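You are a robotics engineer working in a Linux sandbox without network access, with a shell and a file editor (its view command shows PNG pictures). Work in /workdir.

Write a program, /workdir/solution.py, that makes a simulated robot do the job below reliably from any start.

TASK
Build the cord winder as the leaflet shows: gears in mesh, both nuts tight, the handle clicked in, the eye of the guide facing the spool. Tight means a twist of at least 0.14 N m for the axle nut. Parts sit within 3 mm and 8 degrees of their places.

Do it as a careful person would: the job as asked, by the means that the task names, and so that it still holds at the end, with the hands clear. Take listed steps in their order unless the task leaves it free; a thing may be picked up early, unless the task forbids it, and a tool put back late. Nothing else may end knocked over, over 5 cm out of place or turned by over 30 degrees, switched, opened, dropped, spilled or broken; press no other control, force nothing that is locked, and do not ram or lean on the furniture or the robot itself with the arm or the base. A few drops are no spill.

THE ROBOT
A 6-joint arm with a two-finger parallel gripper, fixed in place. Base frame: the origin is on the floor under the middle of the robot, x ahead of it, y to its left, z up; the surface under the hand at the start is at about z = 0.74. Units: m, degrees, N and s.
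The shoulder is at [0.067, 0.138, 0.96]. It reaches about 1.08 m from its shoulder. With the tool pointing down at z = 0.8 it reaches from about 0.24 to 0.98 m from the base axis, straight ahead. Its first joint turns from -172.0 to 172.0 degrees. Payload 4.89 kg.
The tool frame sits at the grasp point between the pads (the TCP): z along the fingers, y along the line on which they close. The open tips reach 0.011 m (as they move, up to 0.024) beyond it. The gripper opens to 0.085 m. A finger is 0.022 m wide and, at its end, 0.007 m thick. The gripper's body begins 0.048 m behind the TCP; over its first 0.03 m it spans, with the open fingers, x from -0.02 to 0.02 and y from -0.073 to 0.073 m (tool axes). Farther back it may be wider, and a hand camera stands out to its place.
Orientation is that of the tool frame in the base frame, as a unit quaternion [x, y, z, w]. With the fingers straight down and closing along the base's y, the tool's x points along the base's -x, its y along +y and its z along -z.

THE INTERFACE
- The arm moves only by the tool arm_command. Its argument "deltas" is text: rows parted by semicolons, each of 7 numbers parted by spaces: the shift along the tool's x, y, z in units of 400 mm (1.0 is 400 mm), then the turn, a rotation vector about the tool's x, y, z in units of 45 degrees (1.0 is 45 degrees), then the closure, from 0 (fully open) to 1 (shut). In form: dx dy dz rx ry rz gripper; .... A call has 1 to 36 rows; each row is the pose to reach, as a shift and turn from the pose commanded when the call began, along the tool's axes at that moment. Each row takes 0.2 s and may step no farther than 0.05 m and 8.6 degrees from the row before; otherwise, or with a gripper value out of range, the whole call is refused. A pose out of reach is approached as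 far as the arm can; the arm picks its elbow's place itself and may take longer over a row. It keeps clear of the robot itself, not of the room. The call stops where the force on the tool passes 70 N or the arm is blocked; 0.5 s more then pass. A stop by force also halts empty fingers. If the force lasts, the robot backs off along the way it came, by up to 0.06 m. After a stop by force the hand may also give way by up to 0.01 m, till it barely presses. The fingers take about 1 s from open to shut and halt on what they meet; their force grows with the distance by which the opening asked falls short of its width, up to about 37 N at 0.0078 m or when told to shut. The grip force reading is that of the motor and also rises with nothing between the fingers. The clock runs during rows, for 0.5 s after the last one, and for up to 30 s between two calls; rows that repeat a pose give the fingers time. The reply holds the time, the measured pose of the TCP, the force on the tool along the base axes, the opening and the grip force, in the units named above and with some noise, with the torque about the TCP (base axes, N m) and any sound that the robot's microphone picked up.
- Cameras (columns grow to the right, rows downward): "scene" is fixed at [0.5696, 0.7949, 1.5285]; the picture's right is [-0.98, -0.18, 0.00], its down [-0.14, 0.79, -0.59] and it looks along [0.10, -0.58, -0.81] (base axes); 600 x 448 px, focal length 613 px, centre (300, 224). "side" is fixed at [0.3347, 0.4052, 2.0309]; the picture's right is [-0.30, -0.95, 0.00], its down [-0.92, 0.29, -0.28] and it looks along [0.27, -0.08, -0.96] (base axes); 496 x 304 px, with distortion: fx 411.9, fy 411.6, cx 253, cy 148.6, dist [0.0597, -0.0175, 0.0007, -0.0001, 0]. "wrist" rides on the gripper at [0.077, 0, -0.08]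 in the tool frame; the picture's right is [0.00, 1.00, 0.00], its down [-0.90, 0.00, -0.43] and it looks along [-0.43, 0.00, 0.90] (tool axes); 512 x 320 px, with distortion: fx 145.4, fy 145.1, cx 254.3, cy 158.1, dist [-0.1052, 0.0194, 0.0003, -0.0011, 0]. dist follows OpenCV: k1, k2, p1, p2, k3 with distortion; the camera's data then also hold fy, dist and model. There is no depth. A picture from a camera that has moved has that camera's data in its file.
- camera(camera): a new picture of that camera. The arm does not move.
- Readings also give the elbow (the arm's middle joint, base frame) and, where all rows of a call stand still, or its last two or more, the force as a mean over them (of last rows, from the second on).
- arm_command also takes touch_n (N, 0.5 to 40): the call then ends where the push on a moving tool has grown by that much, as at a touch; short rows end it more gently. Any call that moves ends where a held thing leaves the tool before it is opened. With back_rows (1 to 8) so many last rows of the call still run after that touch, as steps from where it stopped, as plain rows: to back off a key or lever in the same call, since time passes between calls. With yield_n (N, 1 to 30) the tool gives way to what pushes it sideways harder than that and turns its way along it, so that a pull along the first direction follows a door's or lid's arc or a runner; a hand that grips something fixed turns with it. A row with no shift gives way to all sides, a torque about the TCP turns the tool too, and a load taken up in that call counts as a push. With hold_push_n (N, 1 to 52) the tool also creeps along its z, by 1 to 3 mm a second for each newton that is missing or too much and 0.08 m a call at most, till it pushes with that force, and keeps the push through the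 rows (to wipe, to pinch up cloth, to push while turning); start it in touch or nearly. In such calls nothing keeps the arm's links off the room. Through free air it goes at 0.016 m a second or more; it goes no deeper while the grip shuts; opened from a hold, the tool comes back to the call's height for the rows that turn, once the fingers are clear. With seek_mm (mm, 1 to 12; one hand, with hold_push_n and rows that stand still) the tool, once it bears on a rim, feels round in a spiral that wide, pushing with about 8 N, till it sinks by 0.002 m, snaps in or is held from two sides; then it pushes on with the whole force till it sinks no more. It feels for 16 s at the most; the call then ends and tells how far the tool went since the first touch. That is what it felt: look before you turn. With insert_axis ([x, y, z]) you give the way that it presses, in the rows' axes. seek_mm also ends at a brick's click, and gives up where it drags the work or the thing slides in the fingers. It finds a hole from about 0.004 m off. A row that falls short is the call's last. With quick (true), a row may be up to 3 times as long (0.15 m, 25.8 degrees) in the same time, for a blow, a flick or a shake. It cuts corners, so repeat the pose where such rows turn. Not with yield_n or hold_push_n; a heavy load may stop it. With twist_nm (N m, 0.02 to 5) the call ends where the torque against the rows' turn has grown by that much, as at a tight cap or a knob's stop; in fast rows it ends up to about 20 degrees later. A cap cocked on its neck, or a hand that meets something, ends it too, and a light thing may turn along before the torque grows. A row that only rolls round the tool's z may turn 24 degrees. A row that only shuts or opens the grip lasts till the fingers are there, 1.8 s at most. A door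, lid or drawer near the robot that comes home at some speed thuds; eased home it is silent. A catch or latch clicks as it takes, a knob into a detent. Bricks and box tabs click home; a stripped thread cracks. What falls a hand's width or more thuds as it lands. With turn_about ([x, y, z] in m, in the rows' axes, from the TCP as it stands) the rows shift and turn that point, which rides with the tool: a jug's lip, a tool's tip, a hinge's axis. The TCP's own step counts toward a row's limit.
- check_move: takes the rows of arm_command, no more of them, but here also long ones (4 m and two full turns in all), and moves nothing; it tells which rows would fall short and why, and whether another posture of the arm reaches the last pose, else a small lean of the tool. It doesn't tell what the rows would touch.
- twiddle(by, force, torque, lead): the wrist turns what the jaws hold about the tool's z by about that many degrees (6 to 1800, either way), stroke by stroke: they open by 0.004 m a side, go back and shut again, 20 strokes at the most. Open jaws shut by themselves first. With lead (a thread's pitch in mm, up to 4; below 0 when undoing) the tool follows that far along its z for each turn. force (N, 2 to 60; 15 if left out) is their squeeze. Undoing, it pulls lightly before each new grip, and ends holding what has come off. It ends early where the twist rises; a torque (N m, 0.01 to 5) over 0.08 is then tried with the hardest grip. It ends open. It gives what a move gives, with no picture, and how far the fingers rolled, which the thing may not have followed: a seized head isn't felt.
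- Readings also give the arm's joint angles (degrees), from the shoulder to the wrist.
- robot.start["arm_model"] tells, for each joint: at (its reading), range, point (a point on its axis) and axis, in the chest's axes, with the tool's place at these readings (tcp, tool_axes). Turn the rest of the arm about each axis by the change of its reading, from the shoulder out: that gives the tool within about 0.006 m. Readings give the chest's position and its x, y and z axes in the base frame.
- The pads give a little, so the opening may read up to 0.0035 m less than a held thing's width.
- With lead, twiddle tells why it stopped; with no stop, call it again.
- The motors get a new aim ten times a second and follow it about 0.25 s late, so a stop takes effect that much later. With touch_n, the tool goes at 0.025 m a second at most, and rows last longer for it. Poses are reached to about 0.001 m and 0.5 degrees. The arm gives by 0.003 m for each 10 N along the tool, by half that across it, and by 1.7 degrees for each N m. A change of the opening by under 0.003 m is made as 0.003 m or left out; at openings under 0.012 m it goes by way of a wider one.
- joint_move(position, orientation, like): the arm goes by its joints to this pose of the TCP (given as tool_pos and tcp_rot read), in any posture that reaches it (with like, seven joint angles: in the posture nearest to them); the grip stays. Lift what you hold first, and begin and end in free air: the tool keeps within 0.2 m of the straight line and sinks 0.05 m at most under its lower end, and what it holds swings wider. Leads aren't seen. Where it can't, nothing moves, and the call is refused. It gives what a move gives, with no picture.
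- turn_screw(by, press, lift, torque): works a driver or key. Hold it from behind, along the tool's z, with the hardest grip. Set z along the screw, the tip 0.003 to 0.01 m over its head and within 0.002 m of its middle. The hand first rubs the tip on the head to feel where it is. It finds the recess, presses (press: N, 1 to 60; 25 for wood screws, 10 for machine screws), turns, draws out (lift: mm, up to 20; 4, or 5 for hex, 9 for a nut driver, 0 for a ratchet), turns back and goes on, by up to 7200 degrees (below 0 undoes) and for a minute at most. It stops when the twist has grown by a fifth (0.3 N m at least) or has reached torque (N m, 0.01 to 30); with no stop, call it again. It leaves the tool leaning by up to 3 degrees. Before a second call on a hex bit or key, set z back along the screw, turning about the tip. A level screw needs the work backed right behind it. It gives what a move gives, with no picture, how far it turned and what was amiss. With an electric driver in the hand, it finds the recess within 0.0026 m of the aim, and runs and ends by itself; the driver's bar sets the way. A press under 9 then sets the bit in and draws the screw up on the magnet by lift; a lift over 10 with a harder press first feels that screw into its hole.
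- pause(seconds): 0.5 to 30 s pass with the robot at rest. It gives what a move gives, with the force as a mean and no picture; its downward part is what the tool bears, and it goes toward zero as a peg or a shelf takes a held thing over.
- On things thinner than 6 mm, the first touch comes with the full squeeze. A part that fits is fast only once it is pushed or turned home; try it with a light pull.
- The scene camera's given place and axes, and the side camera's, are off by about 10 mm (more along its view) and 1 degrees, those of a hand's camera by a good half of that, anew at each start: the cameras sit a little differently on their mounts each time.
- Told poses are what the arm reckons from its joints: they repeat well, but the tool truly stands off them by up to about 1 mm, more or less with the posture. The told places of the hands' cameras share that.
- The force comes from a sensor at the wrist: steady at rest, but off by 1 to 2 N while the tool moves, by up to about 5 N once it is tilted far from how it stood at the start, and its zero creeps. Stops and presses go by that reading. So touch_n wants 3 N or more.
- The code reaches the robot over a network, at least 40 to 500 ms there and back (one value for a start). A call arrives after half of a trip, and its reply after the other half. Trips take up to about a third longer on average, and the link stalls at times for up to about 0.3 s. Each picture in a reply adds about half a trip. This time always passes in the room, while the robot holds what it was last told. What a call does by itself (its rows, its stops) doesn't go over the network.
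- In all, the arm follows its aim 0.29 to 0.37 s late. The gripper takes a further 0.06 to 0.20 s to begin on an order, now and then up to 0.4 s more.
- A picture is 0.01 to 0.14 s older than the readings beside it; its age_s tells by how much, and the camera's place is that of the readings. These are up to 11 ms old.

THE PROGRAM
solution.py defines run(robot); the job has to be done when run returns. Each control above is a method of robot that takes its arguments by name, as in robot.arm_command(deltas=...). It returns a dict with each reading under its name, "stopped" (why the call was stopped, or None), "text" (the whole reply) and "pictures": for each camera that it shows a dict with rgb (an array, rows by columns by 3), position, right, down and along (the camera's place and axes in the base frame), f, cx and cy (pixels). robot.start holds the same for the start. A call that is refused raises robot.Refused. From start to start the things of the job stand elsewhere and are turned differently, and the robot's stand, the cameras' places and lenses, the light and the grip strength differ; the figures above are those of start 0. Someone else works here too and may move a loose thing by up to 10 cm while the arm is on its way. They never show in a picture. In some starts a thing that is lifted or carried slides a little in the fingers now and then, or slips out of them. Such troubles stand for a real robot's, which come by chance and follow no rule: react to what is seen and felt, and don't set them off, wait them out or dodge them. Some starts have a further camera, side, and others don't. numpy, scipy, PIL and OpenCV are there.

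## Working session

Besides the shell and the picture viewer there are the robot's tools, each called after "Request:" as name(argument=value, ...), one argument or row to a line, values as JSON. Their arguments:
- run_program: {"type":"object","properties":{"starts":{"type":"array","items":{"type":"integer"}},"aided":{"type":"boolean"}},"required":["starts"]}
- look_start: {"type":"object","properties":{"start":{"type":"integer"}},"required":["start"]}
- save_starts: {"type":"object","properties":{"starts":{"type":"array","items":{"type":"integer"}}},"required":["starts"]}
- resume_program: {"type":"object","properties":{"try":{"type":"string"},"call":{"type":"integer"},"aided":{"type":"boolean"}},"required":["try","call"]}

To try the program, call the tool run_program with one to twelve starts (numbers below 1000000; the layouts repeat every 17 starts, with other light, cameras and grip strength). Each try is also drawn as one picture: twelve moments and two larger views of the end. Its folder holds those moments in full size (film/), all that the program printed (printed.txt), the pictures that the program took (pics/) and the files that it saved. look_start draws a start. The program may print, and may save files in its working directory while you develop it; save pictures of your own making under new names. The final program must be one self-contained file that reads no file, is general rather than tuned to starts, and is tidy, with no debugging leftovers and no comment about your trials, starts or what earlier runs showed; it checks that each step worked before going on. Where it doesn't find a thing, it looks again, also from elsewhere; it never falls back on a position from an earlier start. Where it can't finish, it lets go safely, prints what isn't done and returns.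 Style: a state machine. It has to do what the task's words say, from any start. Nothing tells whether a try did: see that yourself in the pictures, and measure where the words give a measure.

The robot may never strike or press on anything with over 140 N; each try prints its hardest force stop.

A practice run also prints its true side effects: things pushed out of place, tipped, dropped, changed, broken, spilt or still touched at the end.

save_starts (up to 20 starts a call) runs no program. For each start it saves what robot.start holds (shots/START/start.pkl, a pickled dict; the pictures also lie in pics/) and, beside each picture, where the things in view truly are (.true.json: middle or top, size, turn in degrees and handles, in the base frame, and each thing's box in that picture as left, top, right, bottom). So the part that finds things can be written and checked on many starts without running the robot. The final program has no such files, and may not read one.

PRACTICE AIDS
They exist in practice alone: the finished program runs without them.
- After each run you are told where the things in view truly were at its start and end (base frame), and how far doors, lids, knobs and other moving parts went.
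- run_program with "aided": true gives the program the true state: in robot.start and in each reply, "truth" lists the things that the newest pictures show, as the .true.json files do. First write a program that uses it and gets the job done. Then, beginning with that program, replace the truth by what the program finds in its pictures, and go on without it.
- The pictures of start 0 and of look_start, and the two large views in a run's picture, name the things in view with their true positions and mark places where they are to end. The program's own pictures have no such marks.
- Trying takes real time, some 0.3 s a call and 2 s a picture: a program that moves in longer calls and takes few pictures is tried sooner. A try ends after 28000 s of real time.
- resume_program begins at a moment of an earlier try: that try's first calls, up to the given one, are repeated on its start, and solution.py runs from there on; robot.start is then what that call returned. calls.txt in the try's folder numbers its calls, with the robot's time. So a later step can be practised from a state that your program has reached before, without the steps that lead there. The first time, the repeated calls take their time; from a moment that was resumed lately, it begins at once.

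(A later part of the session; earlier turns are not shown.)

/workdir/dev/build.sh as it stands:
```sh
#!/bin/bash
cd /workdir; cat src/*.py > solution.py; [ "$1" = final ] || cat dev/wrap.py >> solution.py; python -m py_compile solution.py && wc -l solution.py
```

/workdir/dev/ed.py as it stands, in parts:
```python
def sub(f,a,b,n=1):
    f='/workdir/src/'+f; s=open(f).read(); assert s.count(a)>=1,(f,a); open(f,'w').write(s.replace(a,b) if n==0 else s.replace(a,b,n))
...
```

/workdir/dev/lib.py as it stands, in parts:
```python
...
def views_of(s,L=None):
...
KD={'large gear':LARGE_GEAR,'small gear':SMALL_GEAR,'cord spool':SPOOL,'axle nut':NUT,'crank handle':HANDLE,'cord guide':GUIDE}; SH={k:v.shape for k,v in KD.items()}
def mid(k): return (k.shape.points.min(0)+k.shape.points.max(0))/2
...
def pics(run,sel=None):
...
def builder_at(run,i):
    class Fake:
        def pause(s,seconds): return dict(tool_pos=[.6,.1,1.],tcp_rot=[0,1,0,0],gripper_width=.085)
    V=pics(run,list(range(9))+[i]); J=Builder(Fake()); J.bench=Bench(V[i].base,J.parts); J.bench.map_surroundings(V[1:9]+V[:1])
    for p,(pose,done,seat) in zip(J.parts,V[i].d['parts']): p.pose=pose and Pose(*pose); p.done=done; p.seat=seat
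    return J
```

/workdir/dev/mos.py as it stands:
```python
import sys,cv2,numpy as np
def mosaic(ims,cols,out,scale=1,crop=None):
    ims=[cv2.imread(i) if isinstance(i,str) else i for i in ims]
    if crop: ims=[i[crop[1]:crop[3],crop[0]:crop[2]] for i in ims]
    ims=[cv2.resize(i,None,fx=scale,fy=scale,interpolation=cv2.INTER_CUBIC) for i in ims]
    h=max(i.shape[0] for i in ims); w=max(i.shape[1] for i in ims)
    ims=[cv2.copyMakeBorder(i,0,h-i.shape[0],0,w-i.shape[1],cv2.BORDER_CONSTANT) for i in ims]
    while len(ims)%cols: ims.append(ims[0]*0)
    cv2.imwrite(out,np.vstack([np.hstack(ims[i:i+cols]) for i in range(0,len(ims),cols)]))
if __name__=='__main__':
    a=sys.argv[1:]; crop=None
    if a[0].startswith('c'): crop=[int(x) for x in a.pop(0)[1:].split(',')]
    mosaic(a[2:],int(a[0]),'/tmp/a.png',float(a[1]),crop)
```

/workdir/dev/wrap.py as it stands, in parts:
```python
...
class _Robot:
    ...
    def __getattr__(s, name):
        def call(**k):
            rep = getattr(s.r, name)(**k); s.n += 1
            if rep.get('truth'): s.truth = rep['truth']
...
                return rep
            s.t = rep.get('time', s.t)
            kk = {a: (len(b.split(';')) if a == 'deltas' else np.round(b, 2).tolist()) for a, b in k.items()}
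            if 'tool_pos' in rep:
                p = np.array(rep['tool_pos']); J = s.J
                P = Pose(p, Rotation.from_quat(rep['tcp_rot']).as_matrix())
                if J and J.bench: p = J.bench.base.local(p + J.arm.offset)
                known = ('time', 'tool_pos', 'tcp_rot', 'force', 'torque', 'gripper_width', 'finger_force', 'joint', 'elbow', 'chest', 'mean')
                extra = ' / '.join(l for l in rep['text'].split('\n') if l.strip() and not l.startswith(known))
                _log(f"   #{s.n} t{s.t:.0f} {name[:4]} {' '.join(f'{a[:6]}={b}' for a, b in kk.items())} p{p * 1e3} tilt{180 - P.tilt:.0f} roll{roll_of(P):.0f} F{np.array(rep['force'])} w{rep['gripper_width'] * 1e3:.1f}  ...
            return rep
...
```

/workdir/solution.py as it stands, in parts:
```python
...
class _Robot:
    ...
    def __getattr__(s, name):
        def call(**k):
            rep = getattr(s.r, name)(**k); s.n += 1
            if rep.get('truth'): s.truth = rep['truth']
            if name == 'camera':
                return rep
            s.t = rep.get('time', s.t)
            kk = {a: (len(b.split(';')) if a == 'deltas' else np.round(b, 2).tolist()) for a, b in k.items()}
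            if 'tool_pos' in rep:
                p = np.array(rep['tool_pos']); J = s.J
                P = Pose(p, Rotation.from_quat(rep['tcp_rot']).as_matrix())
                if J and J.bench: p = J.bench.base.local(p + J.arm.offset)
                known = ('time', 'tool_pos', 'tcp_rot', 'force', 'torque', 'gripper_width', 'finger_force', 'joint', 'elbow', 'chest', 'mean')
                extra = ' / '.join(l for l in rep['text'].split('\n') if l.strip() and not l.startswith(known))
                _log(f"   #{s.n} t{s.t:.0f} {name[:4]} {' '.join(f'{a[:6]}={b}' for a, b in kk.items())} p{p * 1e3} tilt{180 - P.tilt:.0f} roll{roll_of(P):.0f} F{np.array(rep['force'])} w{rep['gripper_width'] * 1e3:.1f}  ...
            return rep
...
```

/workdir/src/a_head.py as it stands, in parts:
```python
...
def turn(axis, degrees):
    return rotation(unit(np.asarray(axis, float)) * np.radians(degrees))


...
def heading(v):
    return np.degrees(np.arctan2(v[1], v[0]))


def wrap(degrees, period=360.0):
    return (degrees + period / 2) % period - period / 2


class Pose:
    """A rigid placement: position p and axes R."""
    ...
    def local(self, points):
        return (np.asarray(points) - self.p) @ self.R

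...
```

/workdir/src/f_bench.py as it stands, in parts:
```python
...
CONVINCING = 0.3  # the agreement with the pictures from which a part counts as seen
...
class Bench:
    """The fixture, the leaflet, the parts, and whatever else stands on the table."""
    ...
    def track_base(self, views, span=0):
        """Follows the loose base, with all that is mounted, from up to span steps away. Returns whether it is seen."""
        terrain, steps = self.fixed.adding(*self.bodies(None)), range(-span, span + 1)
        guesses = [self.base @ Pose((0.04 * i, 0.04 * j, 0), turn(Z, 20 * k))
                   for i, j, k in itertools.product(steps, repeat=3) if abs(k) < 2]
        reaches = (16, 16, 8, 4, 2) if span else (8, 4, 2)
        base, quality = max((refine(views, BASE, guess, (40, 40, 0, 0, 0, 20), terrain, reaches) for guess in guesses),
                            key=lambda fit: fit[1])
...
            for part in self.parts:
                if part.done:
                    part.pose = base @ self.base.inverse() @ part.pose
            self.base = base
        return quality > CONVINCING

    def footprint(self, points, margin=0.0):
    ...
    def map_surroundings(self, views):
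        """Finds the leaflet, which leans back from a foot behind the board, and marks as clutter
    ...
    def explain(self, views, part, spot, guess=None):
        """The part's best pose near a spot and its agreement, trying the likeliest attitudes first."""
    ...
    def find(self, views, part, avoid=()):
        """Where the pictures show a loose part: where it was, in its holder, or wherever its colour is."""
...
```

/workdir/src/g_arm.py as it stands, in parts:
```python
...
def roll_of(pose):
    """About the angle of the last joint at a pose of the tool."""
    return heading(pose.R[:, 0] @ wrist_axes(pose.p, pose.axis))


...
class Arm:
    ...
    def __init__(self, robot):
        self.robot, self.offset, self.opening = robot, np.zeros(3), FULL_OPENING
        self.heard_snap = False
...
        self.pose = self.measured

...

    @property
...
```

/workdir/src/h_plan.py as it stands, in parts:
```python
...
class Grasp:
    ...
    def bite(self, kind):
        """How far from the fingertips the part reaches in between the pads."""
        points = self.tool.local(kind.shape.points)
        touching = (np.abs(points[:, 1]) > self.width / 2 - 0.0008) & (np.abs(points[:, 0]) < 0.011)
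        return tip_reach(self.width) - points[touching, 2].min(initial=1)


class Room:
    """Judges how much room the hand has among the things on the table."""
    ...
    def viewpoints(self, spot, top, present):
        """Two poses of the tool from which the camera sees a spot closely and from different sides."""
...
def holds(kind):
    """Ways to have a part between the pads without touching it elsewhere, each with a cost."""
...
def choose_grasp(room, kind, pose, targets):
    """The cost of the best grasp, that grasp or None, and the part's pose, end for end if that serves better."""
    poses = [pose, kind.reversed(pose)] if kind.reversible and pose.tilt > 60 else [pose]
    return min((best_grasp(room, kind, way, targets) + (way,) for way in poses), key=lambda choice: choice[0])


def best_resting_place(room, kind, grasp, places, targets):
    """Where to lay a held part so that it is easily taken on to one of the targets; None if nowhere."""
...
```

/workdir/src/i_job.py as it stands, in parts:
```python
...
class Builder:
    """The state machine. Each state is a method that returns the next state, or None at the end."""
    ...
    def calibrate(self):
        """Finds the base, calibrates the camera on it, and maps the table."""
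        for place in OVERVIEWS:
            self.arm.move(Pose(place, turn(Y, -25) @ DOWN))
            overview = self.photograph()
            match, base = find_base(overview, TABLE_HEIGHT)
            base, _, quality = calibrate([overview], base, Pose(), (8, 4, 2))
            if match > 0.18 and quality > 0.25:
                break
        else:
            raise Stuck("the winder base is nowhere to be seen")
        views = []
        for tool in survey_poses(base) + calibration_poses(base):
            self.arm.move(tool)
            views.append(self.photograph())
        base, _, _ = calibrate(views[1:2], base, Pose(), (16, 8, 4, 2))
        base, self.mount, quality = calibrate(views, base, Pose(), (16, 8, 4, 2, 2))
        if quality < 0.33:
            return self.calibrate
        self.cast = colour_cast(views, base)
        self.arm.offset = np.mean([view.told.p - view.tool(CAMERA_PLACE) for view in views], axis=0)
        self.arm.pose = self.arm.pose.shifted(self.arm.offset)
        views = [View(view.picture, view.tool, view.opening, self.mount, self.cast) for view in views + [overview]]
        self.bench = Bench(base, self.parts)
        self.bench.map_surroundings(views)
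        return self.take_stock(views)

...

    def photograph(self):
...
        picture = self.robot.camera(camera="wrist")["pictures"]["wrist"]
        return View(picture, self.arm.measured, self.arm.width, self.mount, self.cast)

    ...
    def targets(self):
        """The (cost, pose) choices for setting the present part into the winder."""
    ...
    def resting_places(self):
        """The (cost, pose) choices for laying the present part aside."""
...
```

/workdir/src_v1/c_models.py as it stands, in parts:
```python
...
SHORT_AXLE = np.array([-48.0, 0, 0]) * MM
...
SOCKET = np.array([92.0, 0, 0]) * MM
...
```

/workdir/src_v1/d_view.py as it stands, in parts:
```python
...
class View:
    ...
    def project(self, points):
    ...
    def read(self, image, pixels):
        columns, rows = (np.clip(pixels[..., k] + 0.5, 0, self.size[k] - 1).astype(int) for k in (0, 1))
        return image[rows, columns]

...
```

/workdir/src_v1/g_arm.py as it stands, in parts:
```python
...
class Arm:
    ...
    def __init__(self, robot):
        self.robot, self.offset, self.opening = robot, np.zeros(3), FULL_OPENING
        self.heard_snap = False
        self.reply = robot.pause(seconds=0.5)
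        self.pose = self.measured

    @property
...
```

```bash
cd /workdir/dev; export OMP_NUM_THREADS=1 OPENBLAS_NUM_THREADS=1; python - <<'EOF'
from ed import *
sub('f_bench.py','''        seats = [SHORT_AXLE, SOCKET]
        if quality > CONVINCING and np.linalg.norm(base(seats) - self.base(seats), axis=1).max() > 0.001:
''','''        change = max(np.linalg.norm(base(seat) - self.base(seat)) for seat in (SHORT_AXLE, SOCKET))
        if quality > CONVINCING and change > (0.001 if len(views) > 1 else 0.002):
''')
sub('f_bench.py','        return quality > CONVINCING / 2\n','        return quality > CONVINCING\n')
sub('g_arm.py','''        self.reply = robot.pause(seconds=0.5)
        self.pose = self.measured
''','''        self.settle()
        self.pose = self.measured

    def settle(self):
        self.reply = self.robot.pause(seconds=0.5)
''')
sub('i_job.py','''    def photograph(self):
''','''    def photograph(self):
        self.arm.settle()
''')
s=open('/workdir/dev/wrap.py').read()
s=s.replace("if name == 'camera':","if name in ('camera', 'pause'):")
open('/workdir/dev/wrap.py','w').write(s)
EOF
python - <<'EOF'
from lib import *
import time
J=builder_at('011_start60',21); V=pics('011_start60',range(19,33)); p=J.part; b=J.bench.base
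for W in (V[21:26],V[26:33]):
    t0=time.process_time(); p.pose=None; p.pose=J.bench.find(W,p); print(p.pose and (p.pose(mid(p.kind))*1e3,p.pose.tilt),time.process_time()-t0)
p.pose,s=J.bench.explain(V[19:21],p,p.middle,p.pose); print(p.pose(mid(p.kind))*1e3,p.pose.tilt,s)
room=Room(J.bench,p); t0=time.process_time(); r=choose_grasp(room,p.kind,p.pose,J.targets()); print(r[0],time.process_time()-t0)
r=choose_grasp(room,p.kind,p.pose,J.resting_places()); print(r[0],r[1].bite(p.kind),time.process_time()-t0)
pl=best_resting_place(room,p.kind,r[1],J.resting_places(),J.targets()); print(b.local(pl.p)*1e3,pl.tilt,time.process_time()-t0)
r=choose_grasp(room,p.kind,pl,J.targets()); print(r[0],r[1] and r[1].bite(p.kind))
for k in KD.values(): print(k.name,[(round(c,1),round(Grasp(t,w,w).bite(k)*1e3,1)) for c,s,t,w in sorted(holds(k),key=lambda h:h[0])[:4]],round(min(Grasp(t,w,w).bite(k) for c,s,t,w in holds(k))*1e3,1))
# base search
J=builder_at('011_start52',64); V=pics('011_start52',range(71,76)); t0=time.process_time(); J.bench.base=J.bench.base@Pose((.07,-.05,0),turn(Z,15))
print(J.bench.track_base(V[71:76]),J.bench.track_base(V[72:75],3),J.bench.base.p*1e3,heading(J.bench.base.R[:,0]),time.process_time()-t0,[(t['centre'],t['yaw']) for t in V[73].truth if t['name']=='winder base'])
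J=builder_at('011_start61',8) if 0 else None
EOF
```

```text
(array([766.36, 133.73, 776.04]), np.float64(125.69284532670372)) 4.7503761849999995
(array([766.21, 133.77, 775.96]), np.float64(126.17650866788033)) 4.443059946999999
[766.82 134.07 775.29] 126.01930141855102 0.6091530325825749
inf 1.4221117969999995
5.635449424236425 0.01814549621085781 1.6170639510000004
[187.95  72.24  13.15] 109.0000000000649 9.216590161
8.024002912163905 0.00981052216603591
large gear [(1.5, np.float64(14.5)), (1.8, np.float64(14.5)), (1.8, np.float64(14.5)), (2.0, np.float64(12.5))] 9.0
small gear [(1.1, np.float64(24.5)), (1.5, np.float64(21.5)), (1.8, np.float64(21.5)), (1.8, np.float64(21.5))] 6.1
spool [(1.1, np.float64(12.4)), (1.5, np.float64(9.4)), (1.8, np.float64(9.4)), (1.8, np.float64(9.4))] 4.9
nut [(1.1, np.float64(15.6)), (1.5, np.float64(12.6)), (1.8, np.float64(12.6)), (1.8, np.float64(12.6))] 7.2
handle [(1.1, np.float64(22.8)), (1.5, np.float64(19.8)), (1.8, np.float64(19.8)), (1.8, np.float64(19.8))] 6.1
guide [(0.1, np.float64(40.3)), (0.5, np.float64(37.3)), (0.8, np.float64(37.3)), (0.8, np.float64(37.3))] 8.6
False True [693.61 289.   766.19] -92.07477318151699 21.632194668 [([0.693, 0.289, 0.794], -92.0)]
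```

```bash
cd /workdir/dev; export OMP_NUM_THREADS=1 OPENBLAS_NUM_THREADS=1; python - <<'EOF'
from lib import *
class Fake:
    def pause(s,seconds): return dict(tool_pos=[.6,.1,1.],tcp_rot=[0,1,0,0],gripper_width=.085)
V,b,m=views_of(44); J=Builder(Fake()); J.bench=Bench(b,J.parts); J.bench.map_surroundings(V[:9]); p=J.parts[0]; p.pose=J.bench.find(V[:9],p)
room=Room(J.bench,p)
for t in room.viewpoints(p.middle,p.pose.p[2]+.028,J.arm.pose): print(t.p,180-t.tilt,roll_of(t),t.local(p.middle)*1e3,V[1].project(V[1].tool(t.local(p.middle))))
EOF
./build.sh
```

```text
[0.81 0.55 0.84] 26.565051177282527 -34.61395399238357 [31.57  8.31 72.08] [260.24 132.37]
[0.81 0.53 0.83] 26.565051177282527 34.28894113463438 [ 28.48 -12.73  72.08] [241.6  135.09]
1689 solution.py
```

Request:
run_program(
  starts=[52,55,56,60,61,57,59,62,63,66],
  aided=true,
)

```text
start 52: the program ran to its end; ended at 915 s after 362 calls; force stops 0; side effects: none; picture: runs/012_start52/film.png
truly, at the start (base frame, m): large gear middle [0.783, 0.507, 0.763], turned -75.0 degrees; small gear middle [0.813, 0.252, 0.78], turned -106.0 degrees; cord spool middle [0.737, 0.11, 0.773], turned 60.0 degrees; cord guide middle [0.777, 0.03, 0.781], turned 0.0 degrees; axle nut middle [0.635, 0.523, 0.752], turned -163.0 degrees; axle nut middle [0.65, -0.02, 0.751], turned -86.0 degrees; crank handle middle [0.596, 0.592, 0.749], turned -12.0 degrees; winder base middle [0.697, 0.3, 0.794], turned -90.0 degrees; winder board middle [0.737, 0.3, 0.751], turned -90.0 degrees; winder leaflet middle [0.985, 0.193, 0.873], turned -90.0 degrees
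truly, at the end (base frame, m): large gear middle [0.698, 0.348, 0.779], turned -91.0 degrees; small gear middle [0.697, 0.271, 0.796], turned -90.0 degrees; cord spool middle [0.697, 0.271, 0.799], turned 75.0 degrees; cord guide middle [0.697, 0.208, 0.797], turned 90.0 degrees; axle nut middle [0.697, 0.348, 0.8], turned -144.0 degrees; axle nut middle [0.697, 0.271, 0.834], turned 21.0 degrees; crank handle middle [0.699, 0.381, 0.791], turned 29.0 degrees; winder base middle [0.697, 0.3, 0.794], turned -90.0 degrees; winder board middle [0.737, 0.3, 0.751], turned -90.0 degrees; winder leaflet middle [0.985, 0.193, 0.873], turned -90.0 degrees; folded yellow t-shirt middle [0.793, -0.167, 0.771], turned -89.0 degrees; folded yellow t-shirt middle [0.804, -0.174, 0.75], turned -91.0 degrees
truly, parts that move: brown carton right wall turns from 90 (shut) to 0 (open) degrees: 2 at the start, 2 to 2 on the way, 2 at the end; brown carton right top flap turns from 90 (shut) to 0 (open) degrees: -0 at the start, -0 to -0 on the way, -0 at the end; brown carton right bottom flap turns from 90 (shut) to 0 (open) degrees: -0 at the start, -0 to -0 on the way, -0 at the end; brown carton back wall turns from 90 (shut) to 0 (open) degrees: 178 at the start, 178 to 178 on the way, 178 at the end; brown carton back top flap turns from 90 (shut) to 0 (open) degrees: 0 at the start, 0 to 0 on the way, 0 at the end; brown carton back bottom flap turns from 90 (shut) to 0 (open) degrees: 0 at the start, 0 to 0 on the way, 0 at the end
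The large gear is in place.
The small gear is in place.
The spool is in place.
The nut on the short axle is in place.
The nut on the long axle is in place.
The handle is in place.
The guide is in place.
The cord winder is built.

start 55: the program ran to its end; ended at 917 s after 375 calls; force stops 0; side effects: none; picture: runs/012_start55/film.png
truly, at the start (base frame, m): large gear middle [0.717, 0.405, 0.763], turned -60.0 degrees; small gear middle [0.604, -0.001, 0.78], turned -47.0 degrees; cord spool middle [0.756, 0.009, 0.773], turned -109.0 degrees; cord guide middle [0.727, -0.07, 0.781], turned 0.0 degrees; axle nut middle [0.762, 0.127, 0.755], turned -112.0 degrees; axle nut middle [0.728, -0.115, 0.753], turned 81.0 degrees; crank handle middle [0.825, 0.306, 0.748], turned -165.0 degrees; winder base middle [0.647, 0.2, 0.794], turned -90.0 degrees
truly, at the end (base frame, m): large gear middle [0.647, 0.248, 0.779], turned -87.0 degrees; small gear middle [0.647, 0.171, 0.796], turned -32.0 degrees; cord spool middle [0.647, 0.172, 0.799], turned -95.0 degrees; cord guide middle [0.647, 0.108, 0.797], turned 89.0 degrees; axle nut middle [0.647, 0.248, 0.8], turned -96.0 degrees; axle nut middle [0.647, 0.171, 0.834], turned 147.0 degrees; crank handle middle [0.646, 0.281, 0.791], turned 177.0 degrees; winder base middle [0.647, 0.2, 0.794], turned -90.0 degrees; winder board middle [0.687, 0.2, 0.751], turned -90.0 degrees; winder leaflet middle [0.934, 0.292, 0.873], turned -94.0 degrees; folded yellow t-shirt middle [0.743, -0.267, 0.771], turned -89.0 degrees; folded yellow t-shirt middle [0.754, -0.274, 0.75], turned -91.0 degrees
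The large gear is in place.
The small gear is in place.
The spool is in place.
The nut on the short axle is in place.
The nut on the long axle is in place.
The handle is in place.
The guide is in place.
The cord winder is built.

start 56: the program ran to its end; ended at 1343 s after 462 calls; force stops 0; side effects: none; picture: runs/012_start56/film.png
truly, at the start (base frame, m): large gear middle [0.817, 0.355, 0.763], turned -60.0 degrees; small gear middle [0.844, 0.003, 0.78], turned -90.0 degrees; cord spool middle [0.852, 0.096, 0.773], turned -53.0 degrees; cord guide middle [0.827, -0.12, 0.781], turned 0.0 degrees; axle nut middle [0.867, 0.181, 0.755], turned -79.0 degrees; axle nut middle [0.725, -0.149, 0.755], turned 46.0 degrees; crank handle middle [0.685, 0.526, 0.749], turned 98.0 degrees; winder base middle [0.747, 0.15, 0.794], turned -90.0 degrees; winder board middle [0.787, 0.15, 0.751], turned -90.0 degrees
truly, at the end (base frame, m): large gear middle [0.747, 0.198, 0.779], turned -90.0 degrees; small gear middle [0.747, 0.121, 0.796], turned -90.0 degrees; cord spool middle [0.747, 0.121, 0.799], turned -51.0 degrees; cord guide middle [0.827, -0.12, 0.781], turned 0.0 degrees; axle nut middle [0.867, 0.181, 0.755], turned -79.0 degrees; axle nut middle [0.747, 0.198, 0.8], turned -109.0 degrees; crank handle middle [0.685, 0.526, 0.749], turned 98.0 degrees; winder base middle [0.747, 0.15, 0.794], turned -90.0 degrees; winder board middle [0.787, 0.15, 0.751], turned -90.0 degrees; winder leaflet middle [1.047, 0.224, 0.873], turned -98.0 degrees
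truly, parts that move: brown carton right top flap turns from 90 (shut) to 0 (open) degrees: -0 at the start, -0 to -0 on the way, -0 at the end
The large gear is in place.
The small gear is in place.
The spool is in place.
Stopped: too many attempts at the nut on the short axle.
Not done: nut on the short axle, nut on the long axle, handle, guide.

start 60: the program ran to its end; ended at 1801 s after 525 calls; force stops 0; side effects: none; picture: runs/012_start60/film.png
truly, at the start (base frame, m): large gear middle [0.756, 0.532, 0.763], turned -69.0 degrees; small gear middle [0.639, -0.075, 0.777], turned -98.0 degrees; cord spool middle [0.826, 0.191, 0.773], turned 171.0 degrees; cord guide middle [0.777, -0.02, 0.781], turned 0.0 degrees; axle nut middle [0.742, 0.408, 0.755], turned -116.0 degrees; axle nut middle [0.83, 0.043, 0.755], turned 67.0 degrees; crank handle middle [0.616, 0.476, 0.748], turned -169.0 degrees; winder base middle [0.697, 0.25, 0.794], turned -90.0 degrees; winder board middle [0.737, 0.25, 0.751], turned -90.0 degrees
truly, at the end (base frame, m): large gear middle [0.697, 0.298, 0.779], turned -90.0 degrees; small gear middle [0.697, 0.221, 0.796], turned 0.0 degrees; cord spool middle [0.697, 0.221, 0.799], turned -175.0 degrees; cord guide middle [0.777, -0.02, 0.781], turned 0.0 degrees; axle nut middle [0.697, 0.298, 0.8], turned -114.0 degrees; axle nut middle [0.697, 0.222, 0.834], turned 4.0 degrees; crank handle middle [0.616, 0.476, 0.748], turned -169.0 degrees; winder base middle [0.697, 0.25, 0.794], turned -90.0 degrees; winder board middle [0.737, 0.25, 0.751], turned -90.0 degrees; winder leaflet middle [1.003, 0.334, 0.873], turned -81.0 degrees
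truly, parts that move: brown carton right top flap turns from 90 (shut) to 0 (open) degrees: -0 at the start, -0 to -0 on the way, -0 at the end
The large gear is in place.
The small gear is in place.
The spool is in place.
The nut on the short axle is in place.
The nut on the long axle slipped out of the fingers.
The nut on the long axle slipped out of the fingers.
Stopped: too many attempts at the nut on the long axle.
Not done: nut on the long axle, handle, guide.

start 61: the program ran to its end; ended at 1607 s after 503 calls; force stops 0; side effects: none; picture: runs/012_start61/film.png
truly, at the start (base frame, m): large gear middle [0.813, 0.545, 0.763], turned 11.0 degrees; small gear middle [0.701, 0.07, 0.78], turned 139.0 degrees; cord spool middle [0.751, -0.051, 0.773], turned -124.0 degrees; cord guide middle [0.827, -0.02, 0.781], turned 0.0 degrees; axle nut middle [0.893, 0.314, 0.751], turned -4.0 degrees; axle nut middle [0.829, 0.169, 0.755], turned -9.0 degrees; crank handle middle [0.868, 0.268, 0.757], turned 155.0 degrees; winder base middle [0.747, 0.25, 0.794], turned -90.0 degrees
truly, at the end (base frame, m): large gear middle [0.747, 0.298, 0.779], turned -90.0 degrees; small gear middle [0.747, 0.222, 0.796], turned 150.0 degrees; cord spool middle [0.747, 0.222, 0.799], turned -136.0 degrees; cord guide middle [0.827, -0.02, 0.781], turned 0.0 degrees; axle nut middle [0.747, 0.298, 0.8], turned -9.0 degrees; axle nut middle [0.829, 0.169, 0.755], turned -9.0 degrees; crank handle middle [0.867, 0.269, 0.758], turned 141.0 degrees; winder base middle [0.747, 0.25, 0.794], turned -90.0 degrees; winder board middle [0.787, 0.25, 0.751], turned -90.0 degrees; winder leaflet middle [1.036, 0.361, 0.873], turned -92.0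 degrees
truly, parts that move: brown carton right wall turns from 90 (shut) to 0 (open) degrees: 2 at the start, 2 to 2 on the way, 2 at the end
The large gear is in place.
The small gear is in place.
The spool slipped out of the fingers.
The spool is in place.
The nut on the short axle slipped out of the fingers.
Stopped: too many attempts at the nut on the short axle.
Not done: nut on the short axle, nut on the long axle, handle, guide.

start 57: the program ran to its end; ended at 1172 s after 519 calls; force stops 0; side effects: none; picture: runs/012_start57/film.png
truly, at the start (base frame, m): large gear middle [0.733, 0.607, 0.763], turned -149.0 degrees; small gear middle [0.657, 0.113, 0.78], turned -143.0 degrees; cord spool middle [0.747, 0.164, 0.773], turned -160.0 degrees; cord guide middle [0.727, 0.03, 0.781], turned 0.0 degrees; axle nut middle [0.772, 0.293, 0.755], turned -16.0 degrees; axle nut middle [0.77, 0.078, 0.755], turned 131.0 degrees; crank handle middle [0.719, 0.324, 0.757], turned -178.0 degrees; winder base middle [0.647, 0.3, 0.794], turned -90.0 degrees; winder board middle [0.687, 0.3, 0.751], turned -90.0 degrees
truly, at the end (base frame, m): large gear middle [0.647, 0.348, 0.779], turned -89.0 degrees; small gear middle [0.647, 0.271, 0.796], turned -119.0 degrees; cord spool middle [0.647, 0.272, 0.799], turned 105.0 degrees; cord guide middle [0.647, 0.209, 0.797], turned 90.0 degrees; axle nut middle [0.647, 0.272, 0.834], turned 13.0 degrees; axle nut middle [0.647, 0.348, 0.8], turned 154.0 degrees; crank handle middle [0.646, 0.381, 0.791], turned -110.0 degrees; winder base middle [0.647, 0.3, 0.794], turned -90.0 degrees; winder board middle [0.687, 0.3, 0.751], turned -90.0 degrees; winder leaflet middle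 [0.953, 0.389, 0.873], turned -89.0 degrees; folded yellow t-shirt middle [0.743, -0.167, 0.771], turned -89.0 degrees; folded yellow t-shirt middle [0.754, -0.174, 0.75], turned -91.0 degrees
truly, parts that move: brown carton right top flap turns from 90 (shut) to 0 (open) degrees: -0 at the start, -0 to -0 on the way, -0 at the end; brown carton right wall turns from 90 (shut) to 0 (open) degrees: 2 at the start, 2 to 2 on the way, 2 at the end; brown carton back top flap turns from 90 (shut) to 0 (open) degrees: 0 at the start, 0 to 0 on the way, 0 at the end
The large gear is in place.
The small gear is in place.
The spool is in place.
The nut on the short axle is in place.
The nut on the long axle is in place.
The handle is in place.
The guide is in place.
The cord winder is built.

start 59: the program ran to its end; ended at 1035 s after 542 calls; force stops 0; side effects: none; picture: runs/012_start59/film.png
truly, at the start (base frame, m): large gear middle [0.77, 0.548, 0.763], turned -82.0 degrees; small gear middle [0.792, 0.208, 0.78], turned -79.0 degrees; cord spool middle [0.76, 0.094, 0.773], turned 144.0 degrees; cord guide middle [0.777, 0.03, 0.781], turned 0.0 degrees; axle nut middle [0.667, 0.475, 0.755], turned -90.0 degrees; axle nut middle [0.778, 0.304, 0.755], turned -139.0 degrees; crank handle middle [0.683, 0.534, 0.757], turned -57.0 degrees; folded yellow t-shirt middle [0.793, -0.167, 0.771], turned -89.0 degrees; winder base middle [0.697, 0.3, 0.794], turned -90.0 degrees; folded yellow t-shirt middle [0.804, -0.174, 0.75], turned -91.0 degrees; winder board middle [0.737, 0.3, 0.751], turned -90.0 degrees
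truly, at the end (base frame, m): large gear middle [0.697, 0.348, 0.779], turned -89.0 degrees; small gear middle [0.697, 0.272, 0.796], turned -61.0 degrees; cord spool middle [0.697, 0.271, 0.799], turned 174.0 degrees; cord guide middle [0.777, 0.03, 0.781], turned 0.0 degrees; axle nut middle [0.697, 0.348, 0.8], turned -102.0 degrees; axle nut middle [0.673, 0.263, 0.836], turned -71.0 degrees; crank handle middle [0.682, 0.532, 0.757], turned -116.0 degrees; folded yellow t-shirt middle [0.793, -0.167, 0.771], turned -89.0 degrees; folded yellow t-shirt middle [0.804, -0.174, 0.75], turned -91.0 degrees; winder base middle [0.697, 0.3, 0.794], turned -90.0 degrees
The large gear is in place.
The small gear is in place.
The spool is in place.
The nut on the short axle is in place.
Stopped: too many attempts at the nut on the long axle.
Not done: nut on the long axle, handle, guide.

start 62: the program ran to its end; ended at 1037 s after 457 calls; force stops 0; side effects: none; picture: runs/012_start62/film.png
truly, at the start (base frame, m): large gear middle [0.757, 0.555, 0.763], turned -46.0 degrees; small gear middle [0.632, 0.07, 0.78], turned -90.0 degrees; cord spool middle [0.777, 0.202, 0.773], turned 111.0 degrees; cord guide middle [0.727, -0.02, 0.781], turned 0.0 degrees; axle nut middle [0.777, 0.313, 0.755], turned 43.0 degrees; axle nut middle [0.655, 0.001, 0.755], turned 61.0 degrees; crank handle middle [0.661, 0.45, 0.757], turned -179.0 degrees; winder base middle [0.647, 0.25, 0.794], turned -90.0 degrees; winder board middle [0.687, 0.25, 0.751], turned -90.0 degrees
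truly, at the end (base frame, m): large gear middle [0.647, 0.298, 0.779], turned -90.0 degrees; small gear middle [0.647, 0.221, 0.796], turned -90.0 degrees; cord spool middle [0.646, 0.221, 0.799], turned 126.0 degrees; cord guide middle [0.647, 0.158, 0.797], turned 90.0 degrees; axle nut middle [0.647, 0.221, 0.834], turned -142.0 degrees; axle nut middle [0.647, 0.298, 0.8], turned 92.0 degrees; crank handle middle [0.647, 0.331, 0.791], turned 87.0 degrees; winder base middle [0.647, 0.25, 0.794], turned -90.0 degrees; winder board middle [0.687, 0.25, 0.751], turned -90.0 degrees; winder leaflet middle [0.947, 0.202, 0.873], turned -83.0 degrees; folded yellow t-shirt middle [0.743, -0.217, 0.771], turned -89.0 degrees; folded yellow t-shirt middle [0.754, -0.224, 0.75], turned -91.0 degrees
truly, parts that move: brown carton right top flap turns from 90 (shut) to 0 (open) degrees: -0 at the start, -0 to -0 on the way, -0 at the end
The large gear is in place.
The small gear is in place.
The spool is in place.
The nut on the short axle is in place.
The nut on the long axle is in place.
The handle is in place.
The guide is in place.
The cord winder is built.

start 63: the program ran to its end; ended at 1212 s after 498 calls; force stops 0; side effects: none; picture: runs/012_start63/film.png
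truly, at the start (base frame, m): large gear middle [0.776, 0.487, 0.763], turned -126.0 degrees; small gear middle [0.81, 0.157, 0.78], turned 135.0 degrees; cord spool middle [0.829, -0.065, 0.773], turned -8.0 degrees; cord guide middle [0.777, -0.07, 0.781], turned 0.0 degrees; axle nut middle [0.636, 0.436, 0.752], turned -170.0 degrees; axle nut middle [0.72, -0.042, 0.755], turned 61.0 degrees; crank handle middle [0.825, 0.27, 0.757], turned -146.0 degrees; folded yellow t-shirt middle [0.793, -0.267, 0.771], turned -89.0 degrees; folded yellow t-shirt middle [0.804, -0.274, 0.75], turned -91.0 degrees
truly, at the end (base frame, m): large gear middle [0.697, 0.248, 0.779], turned -90.0 degrees; small gear middle [0.697, 0.171, 0.796], turned 155.0 degrees; cord spool middle [0.698, 0.171, 0.799], turned 11.0 degrees; cord guide middle [0.697, 0.108, 0.797], turned 90.0 degrees; axle nut middle [0.697, 0.171, 0.834], turned -167.0 degrees; axle nut middle [0.697, 0.248, 0.8], turned 96.0 degrees; crank handle middle [0.697, 0.281, 0.791], turned 124.0 degrees; winder base middle [0.697, 0.2, 0.794], turned -90.0 degrees; winder board middle [0.737, 0.2, 0.751], turned -90.0 degrees; winder leaflet middle [0.995, 0.279, 0.873], turned -91.0 degrees; folded yellow t-shirt middle [0.793, -0.267, 0.771], turned -89.0 degrees; folded yellow t-shirt middle [0.804, -0.274, 0.75], turned -91.0 degrees
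truly, parts that move: brown carton right top flap turns from 90 (shut) to 0 (open) degrees: -0 at the start, -0 to -0 on the way, -0 at the end
The large gear is in place.
The small gear is in place.
The spool is in place.
The nut on the short axle is in place.
The nut on the long axle is in place.
The handle is in place.
The guide is in place.
The cord winder is built.

start 66: the program ran to its end; ended at 1129 s after 508 calls; force stops 0; side effects: none; picture: runs/012_start66/film.png
truly, at the start (base frame, m): large gear middle [0.691, 0.471, 0.763], turned 70.0 degrees; small gear middle [0.73, 0.302, 0.78], turned -11.0 degrees; cord spool middle [0.69, 0.122, 0.773], turned -83.0 degrees; cord guide middle [0.677, -0.02, 0.781], turned 0.0 degrees; axle nut middle [0.679, 0.214, 0.755], turned 129.0 degrees; axle nut middle [0.606, -0.064, 0.753], turned 68.0 degrees; crank handle middle [0.574, 0.467, 0.757], turned -143.0 degrees
truly, at the end (base frame, m): large gear middle [0.597, 0.298, 0.779], turned -90.0 degrees; small gear middle [0.597, 0.221, 0.796], turned -31.0 degrees; cord spool middle [0.597, 0.221, 0.799], turned -68.0 degrees; cord guide middle [0.597, 0.158, 0.797], turned 90.0 degrees; axle nut middle [0.597, 0.298, 0.8], turned 150.0 degrees; axle nut middle [0.597, 0.221, 0.834], turned 158.0 degrees; crank handle middle [0.597, 0.331, 0.791], turned 63.0 degrees; winder base middle [0.597, 0.25, 0.794], turned -90.0 degrees; winder board middle [0.637, 0.25, 0.751], turned -90.0 degrees; winder leaflet middle [0.893, 0.162, 0.873], turned -95.0 degrees; folded yellow t-shirt middle [0.693, -0.217, 0.771], turned -89.0 degrees; folded yellow t-shirt middle [0.704, -0.224, 0.75], turned -91.0 degrees
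truly, parts that move: brown carton right top flap turns from 90 (shut) to 0 (open) degrees: -0 at the start, -0 to -0 on the way, -0 at the end
The large gear slipped out of the fingers.
The large gear is in place.
The small gear is in place.
The spool is in place.
The nut on the short axle is in place.
The nut on the long axle is in place.
The handle is in place.
The guide is in place.
The cord winder is built.
```

```bash
cd /workdir; ls; wc -l src/*.py; ls runs | tail -30
```

```text
__pycache__
dev
pics
runs
shots
solution.py
src
src_v1
start0
   95 src/a_head.py
  201 src/b_solids.py
  102 src/c_models.py
   45 src/c_z_hand.py
   81 src/d_view.py
  193 src/e_fit.py
  180 src/f_bench.py
  123 src/g_arm.py
  170 src/h_plan.py
  421 src/i_job.py
 1611 total
008_start43
008_start44
008_start45
009_start46
009_start47
009_start48
009_start49
009_start50
010_start0
010_start2
010_start3
010_start5
011_start3
011_start52
011_start55
011_start56
011_start58
011_start60
011_start61
011_start65
012_start52
012_start55
012_start56
012_start57
012_start59
012_start60
012_start61
012_start62
012_start63
012_start66
```

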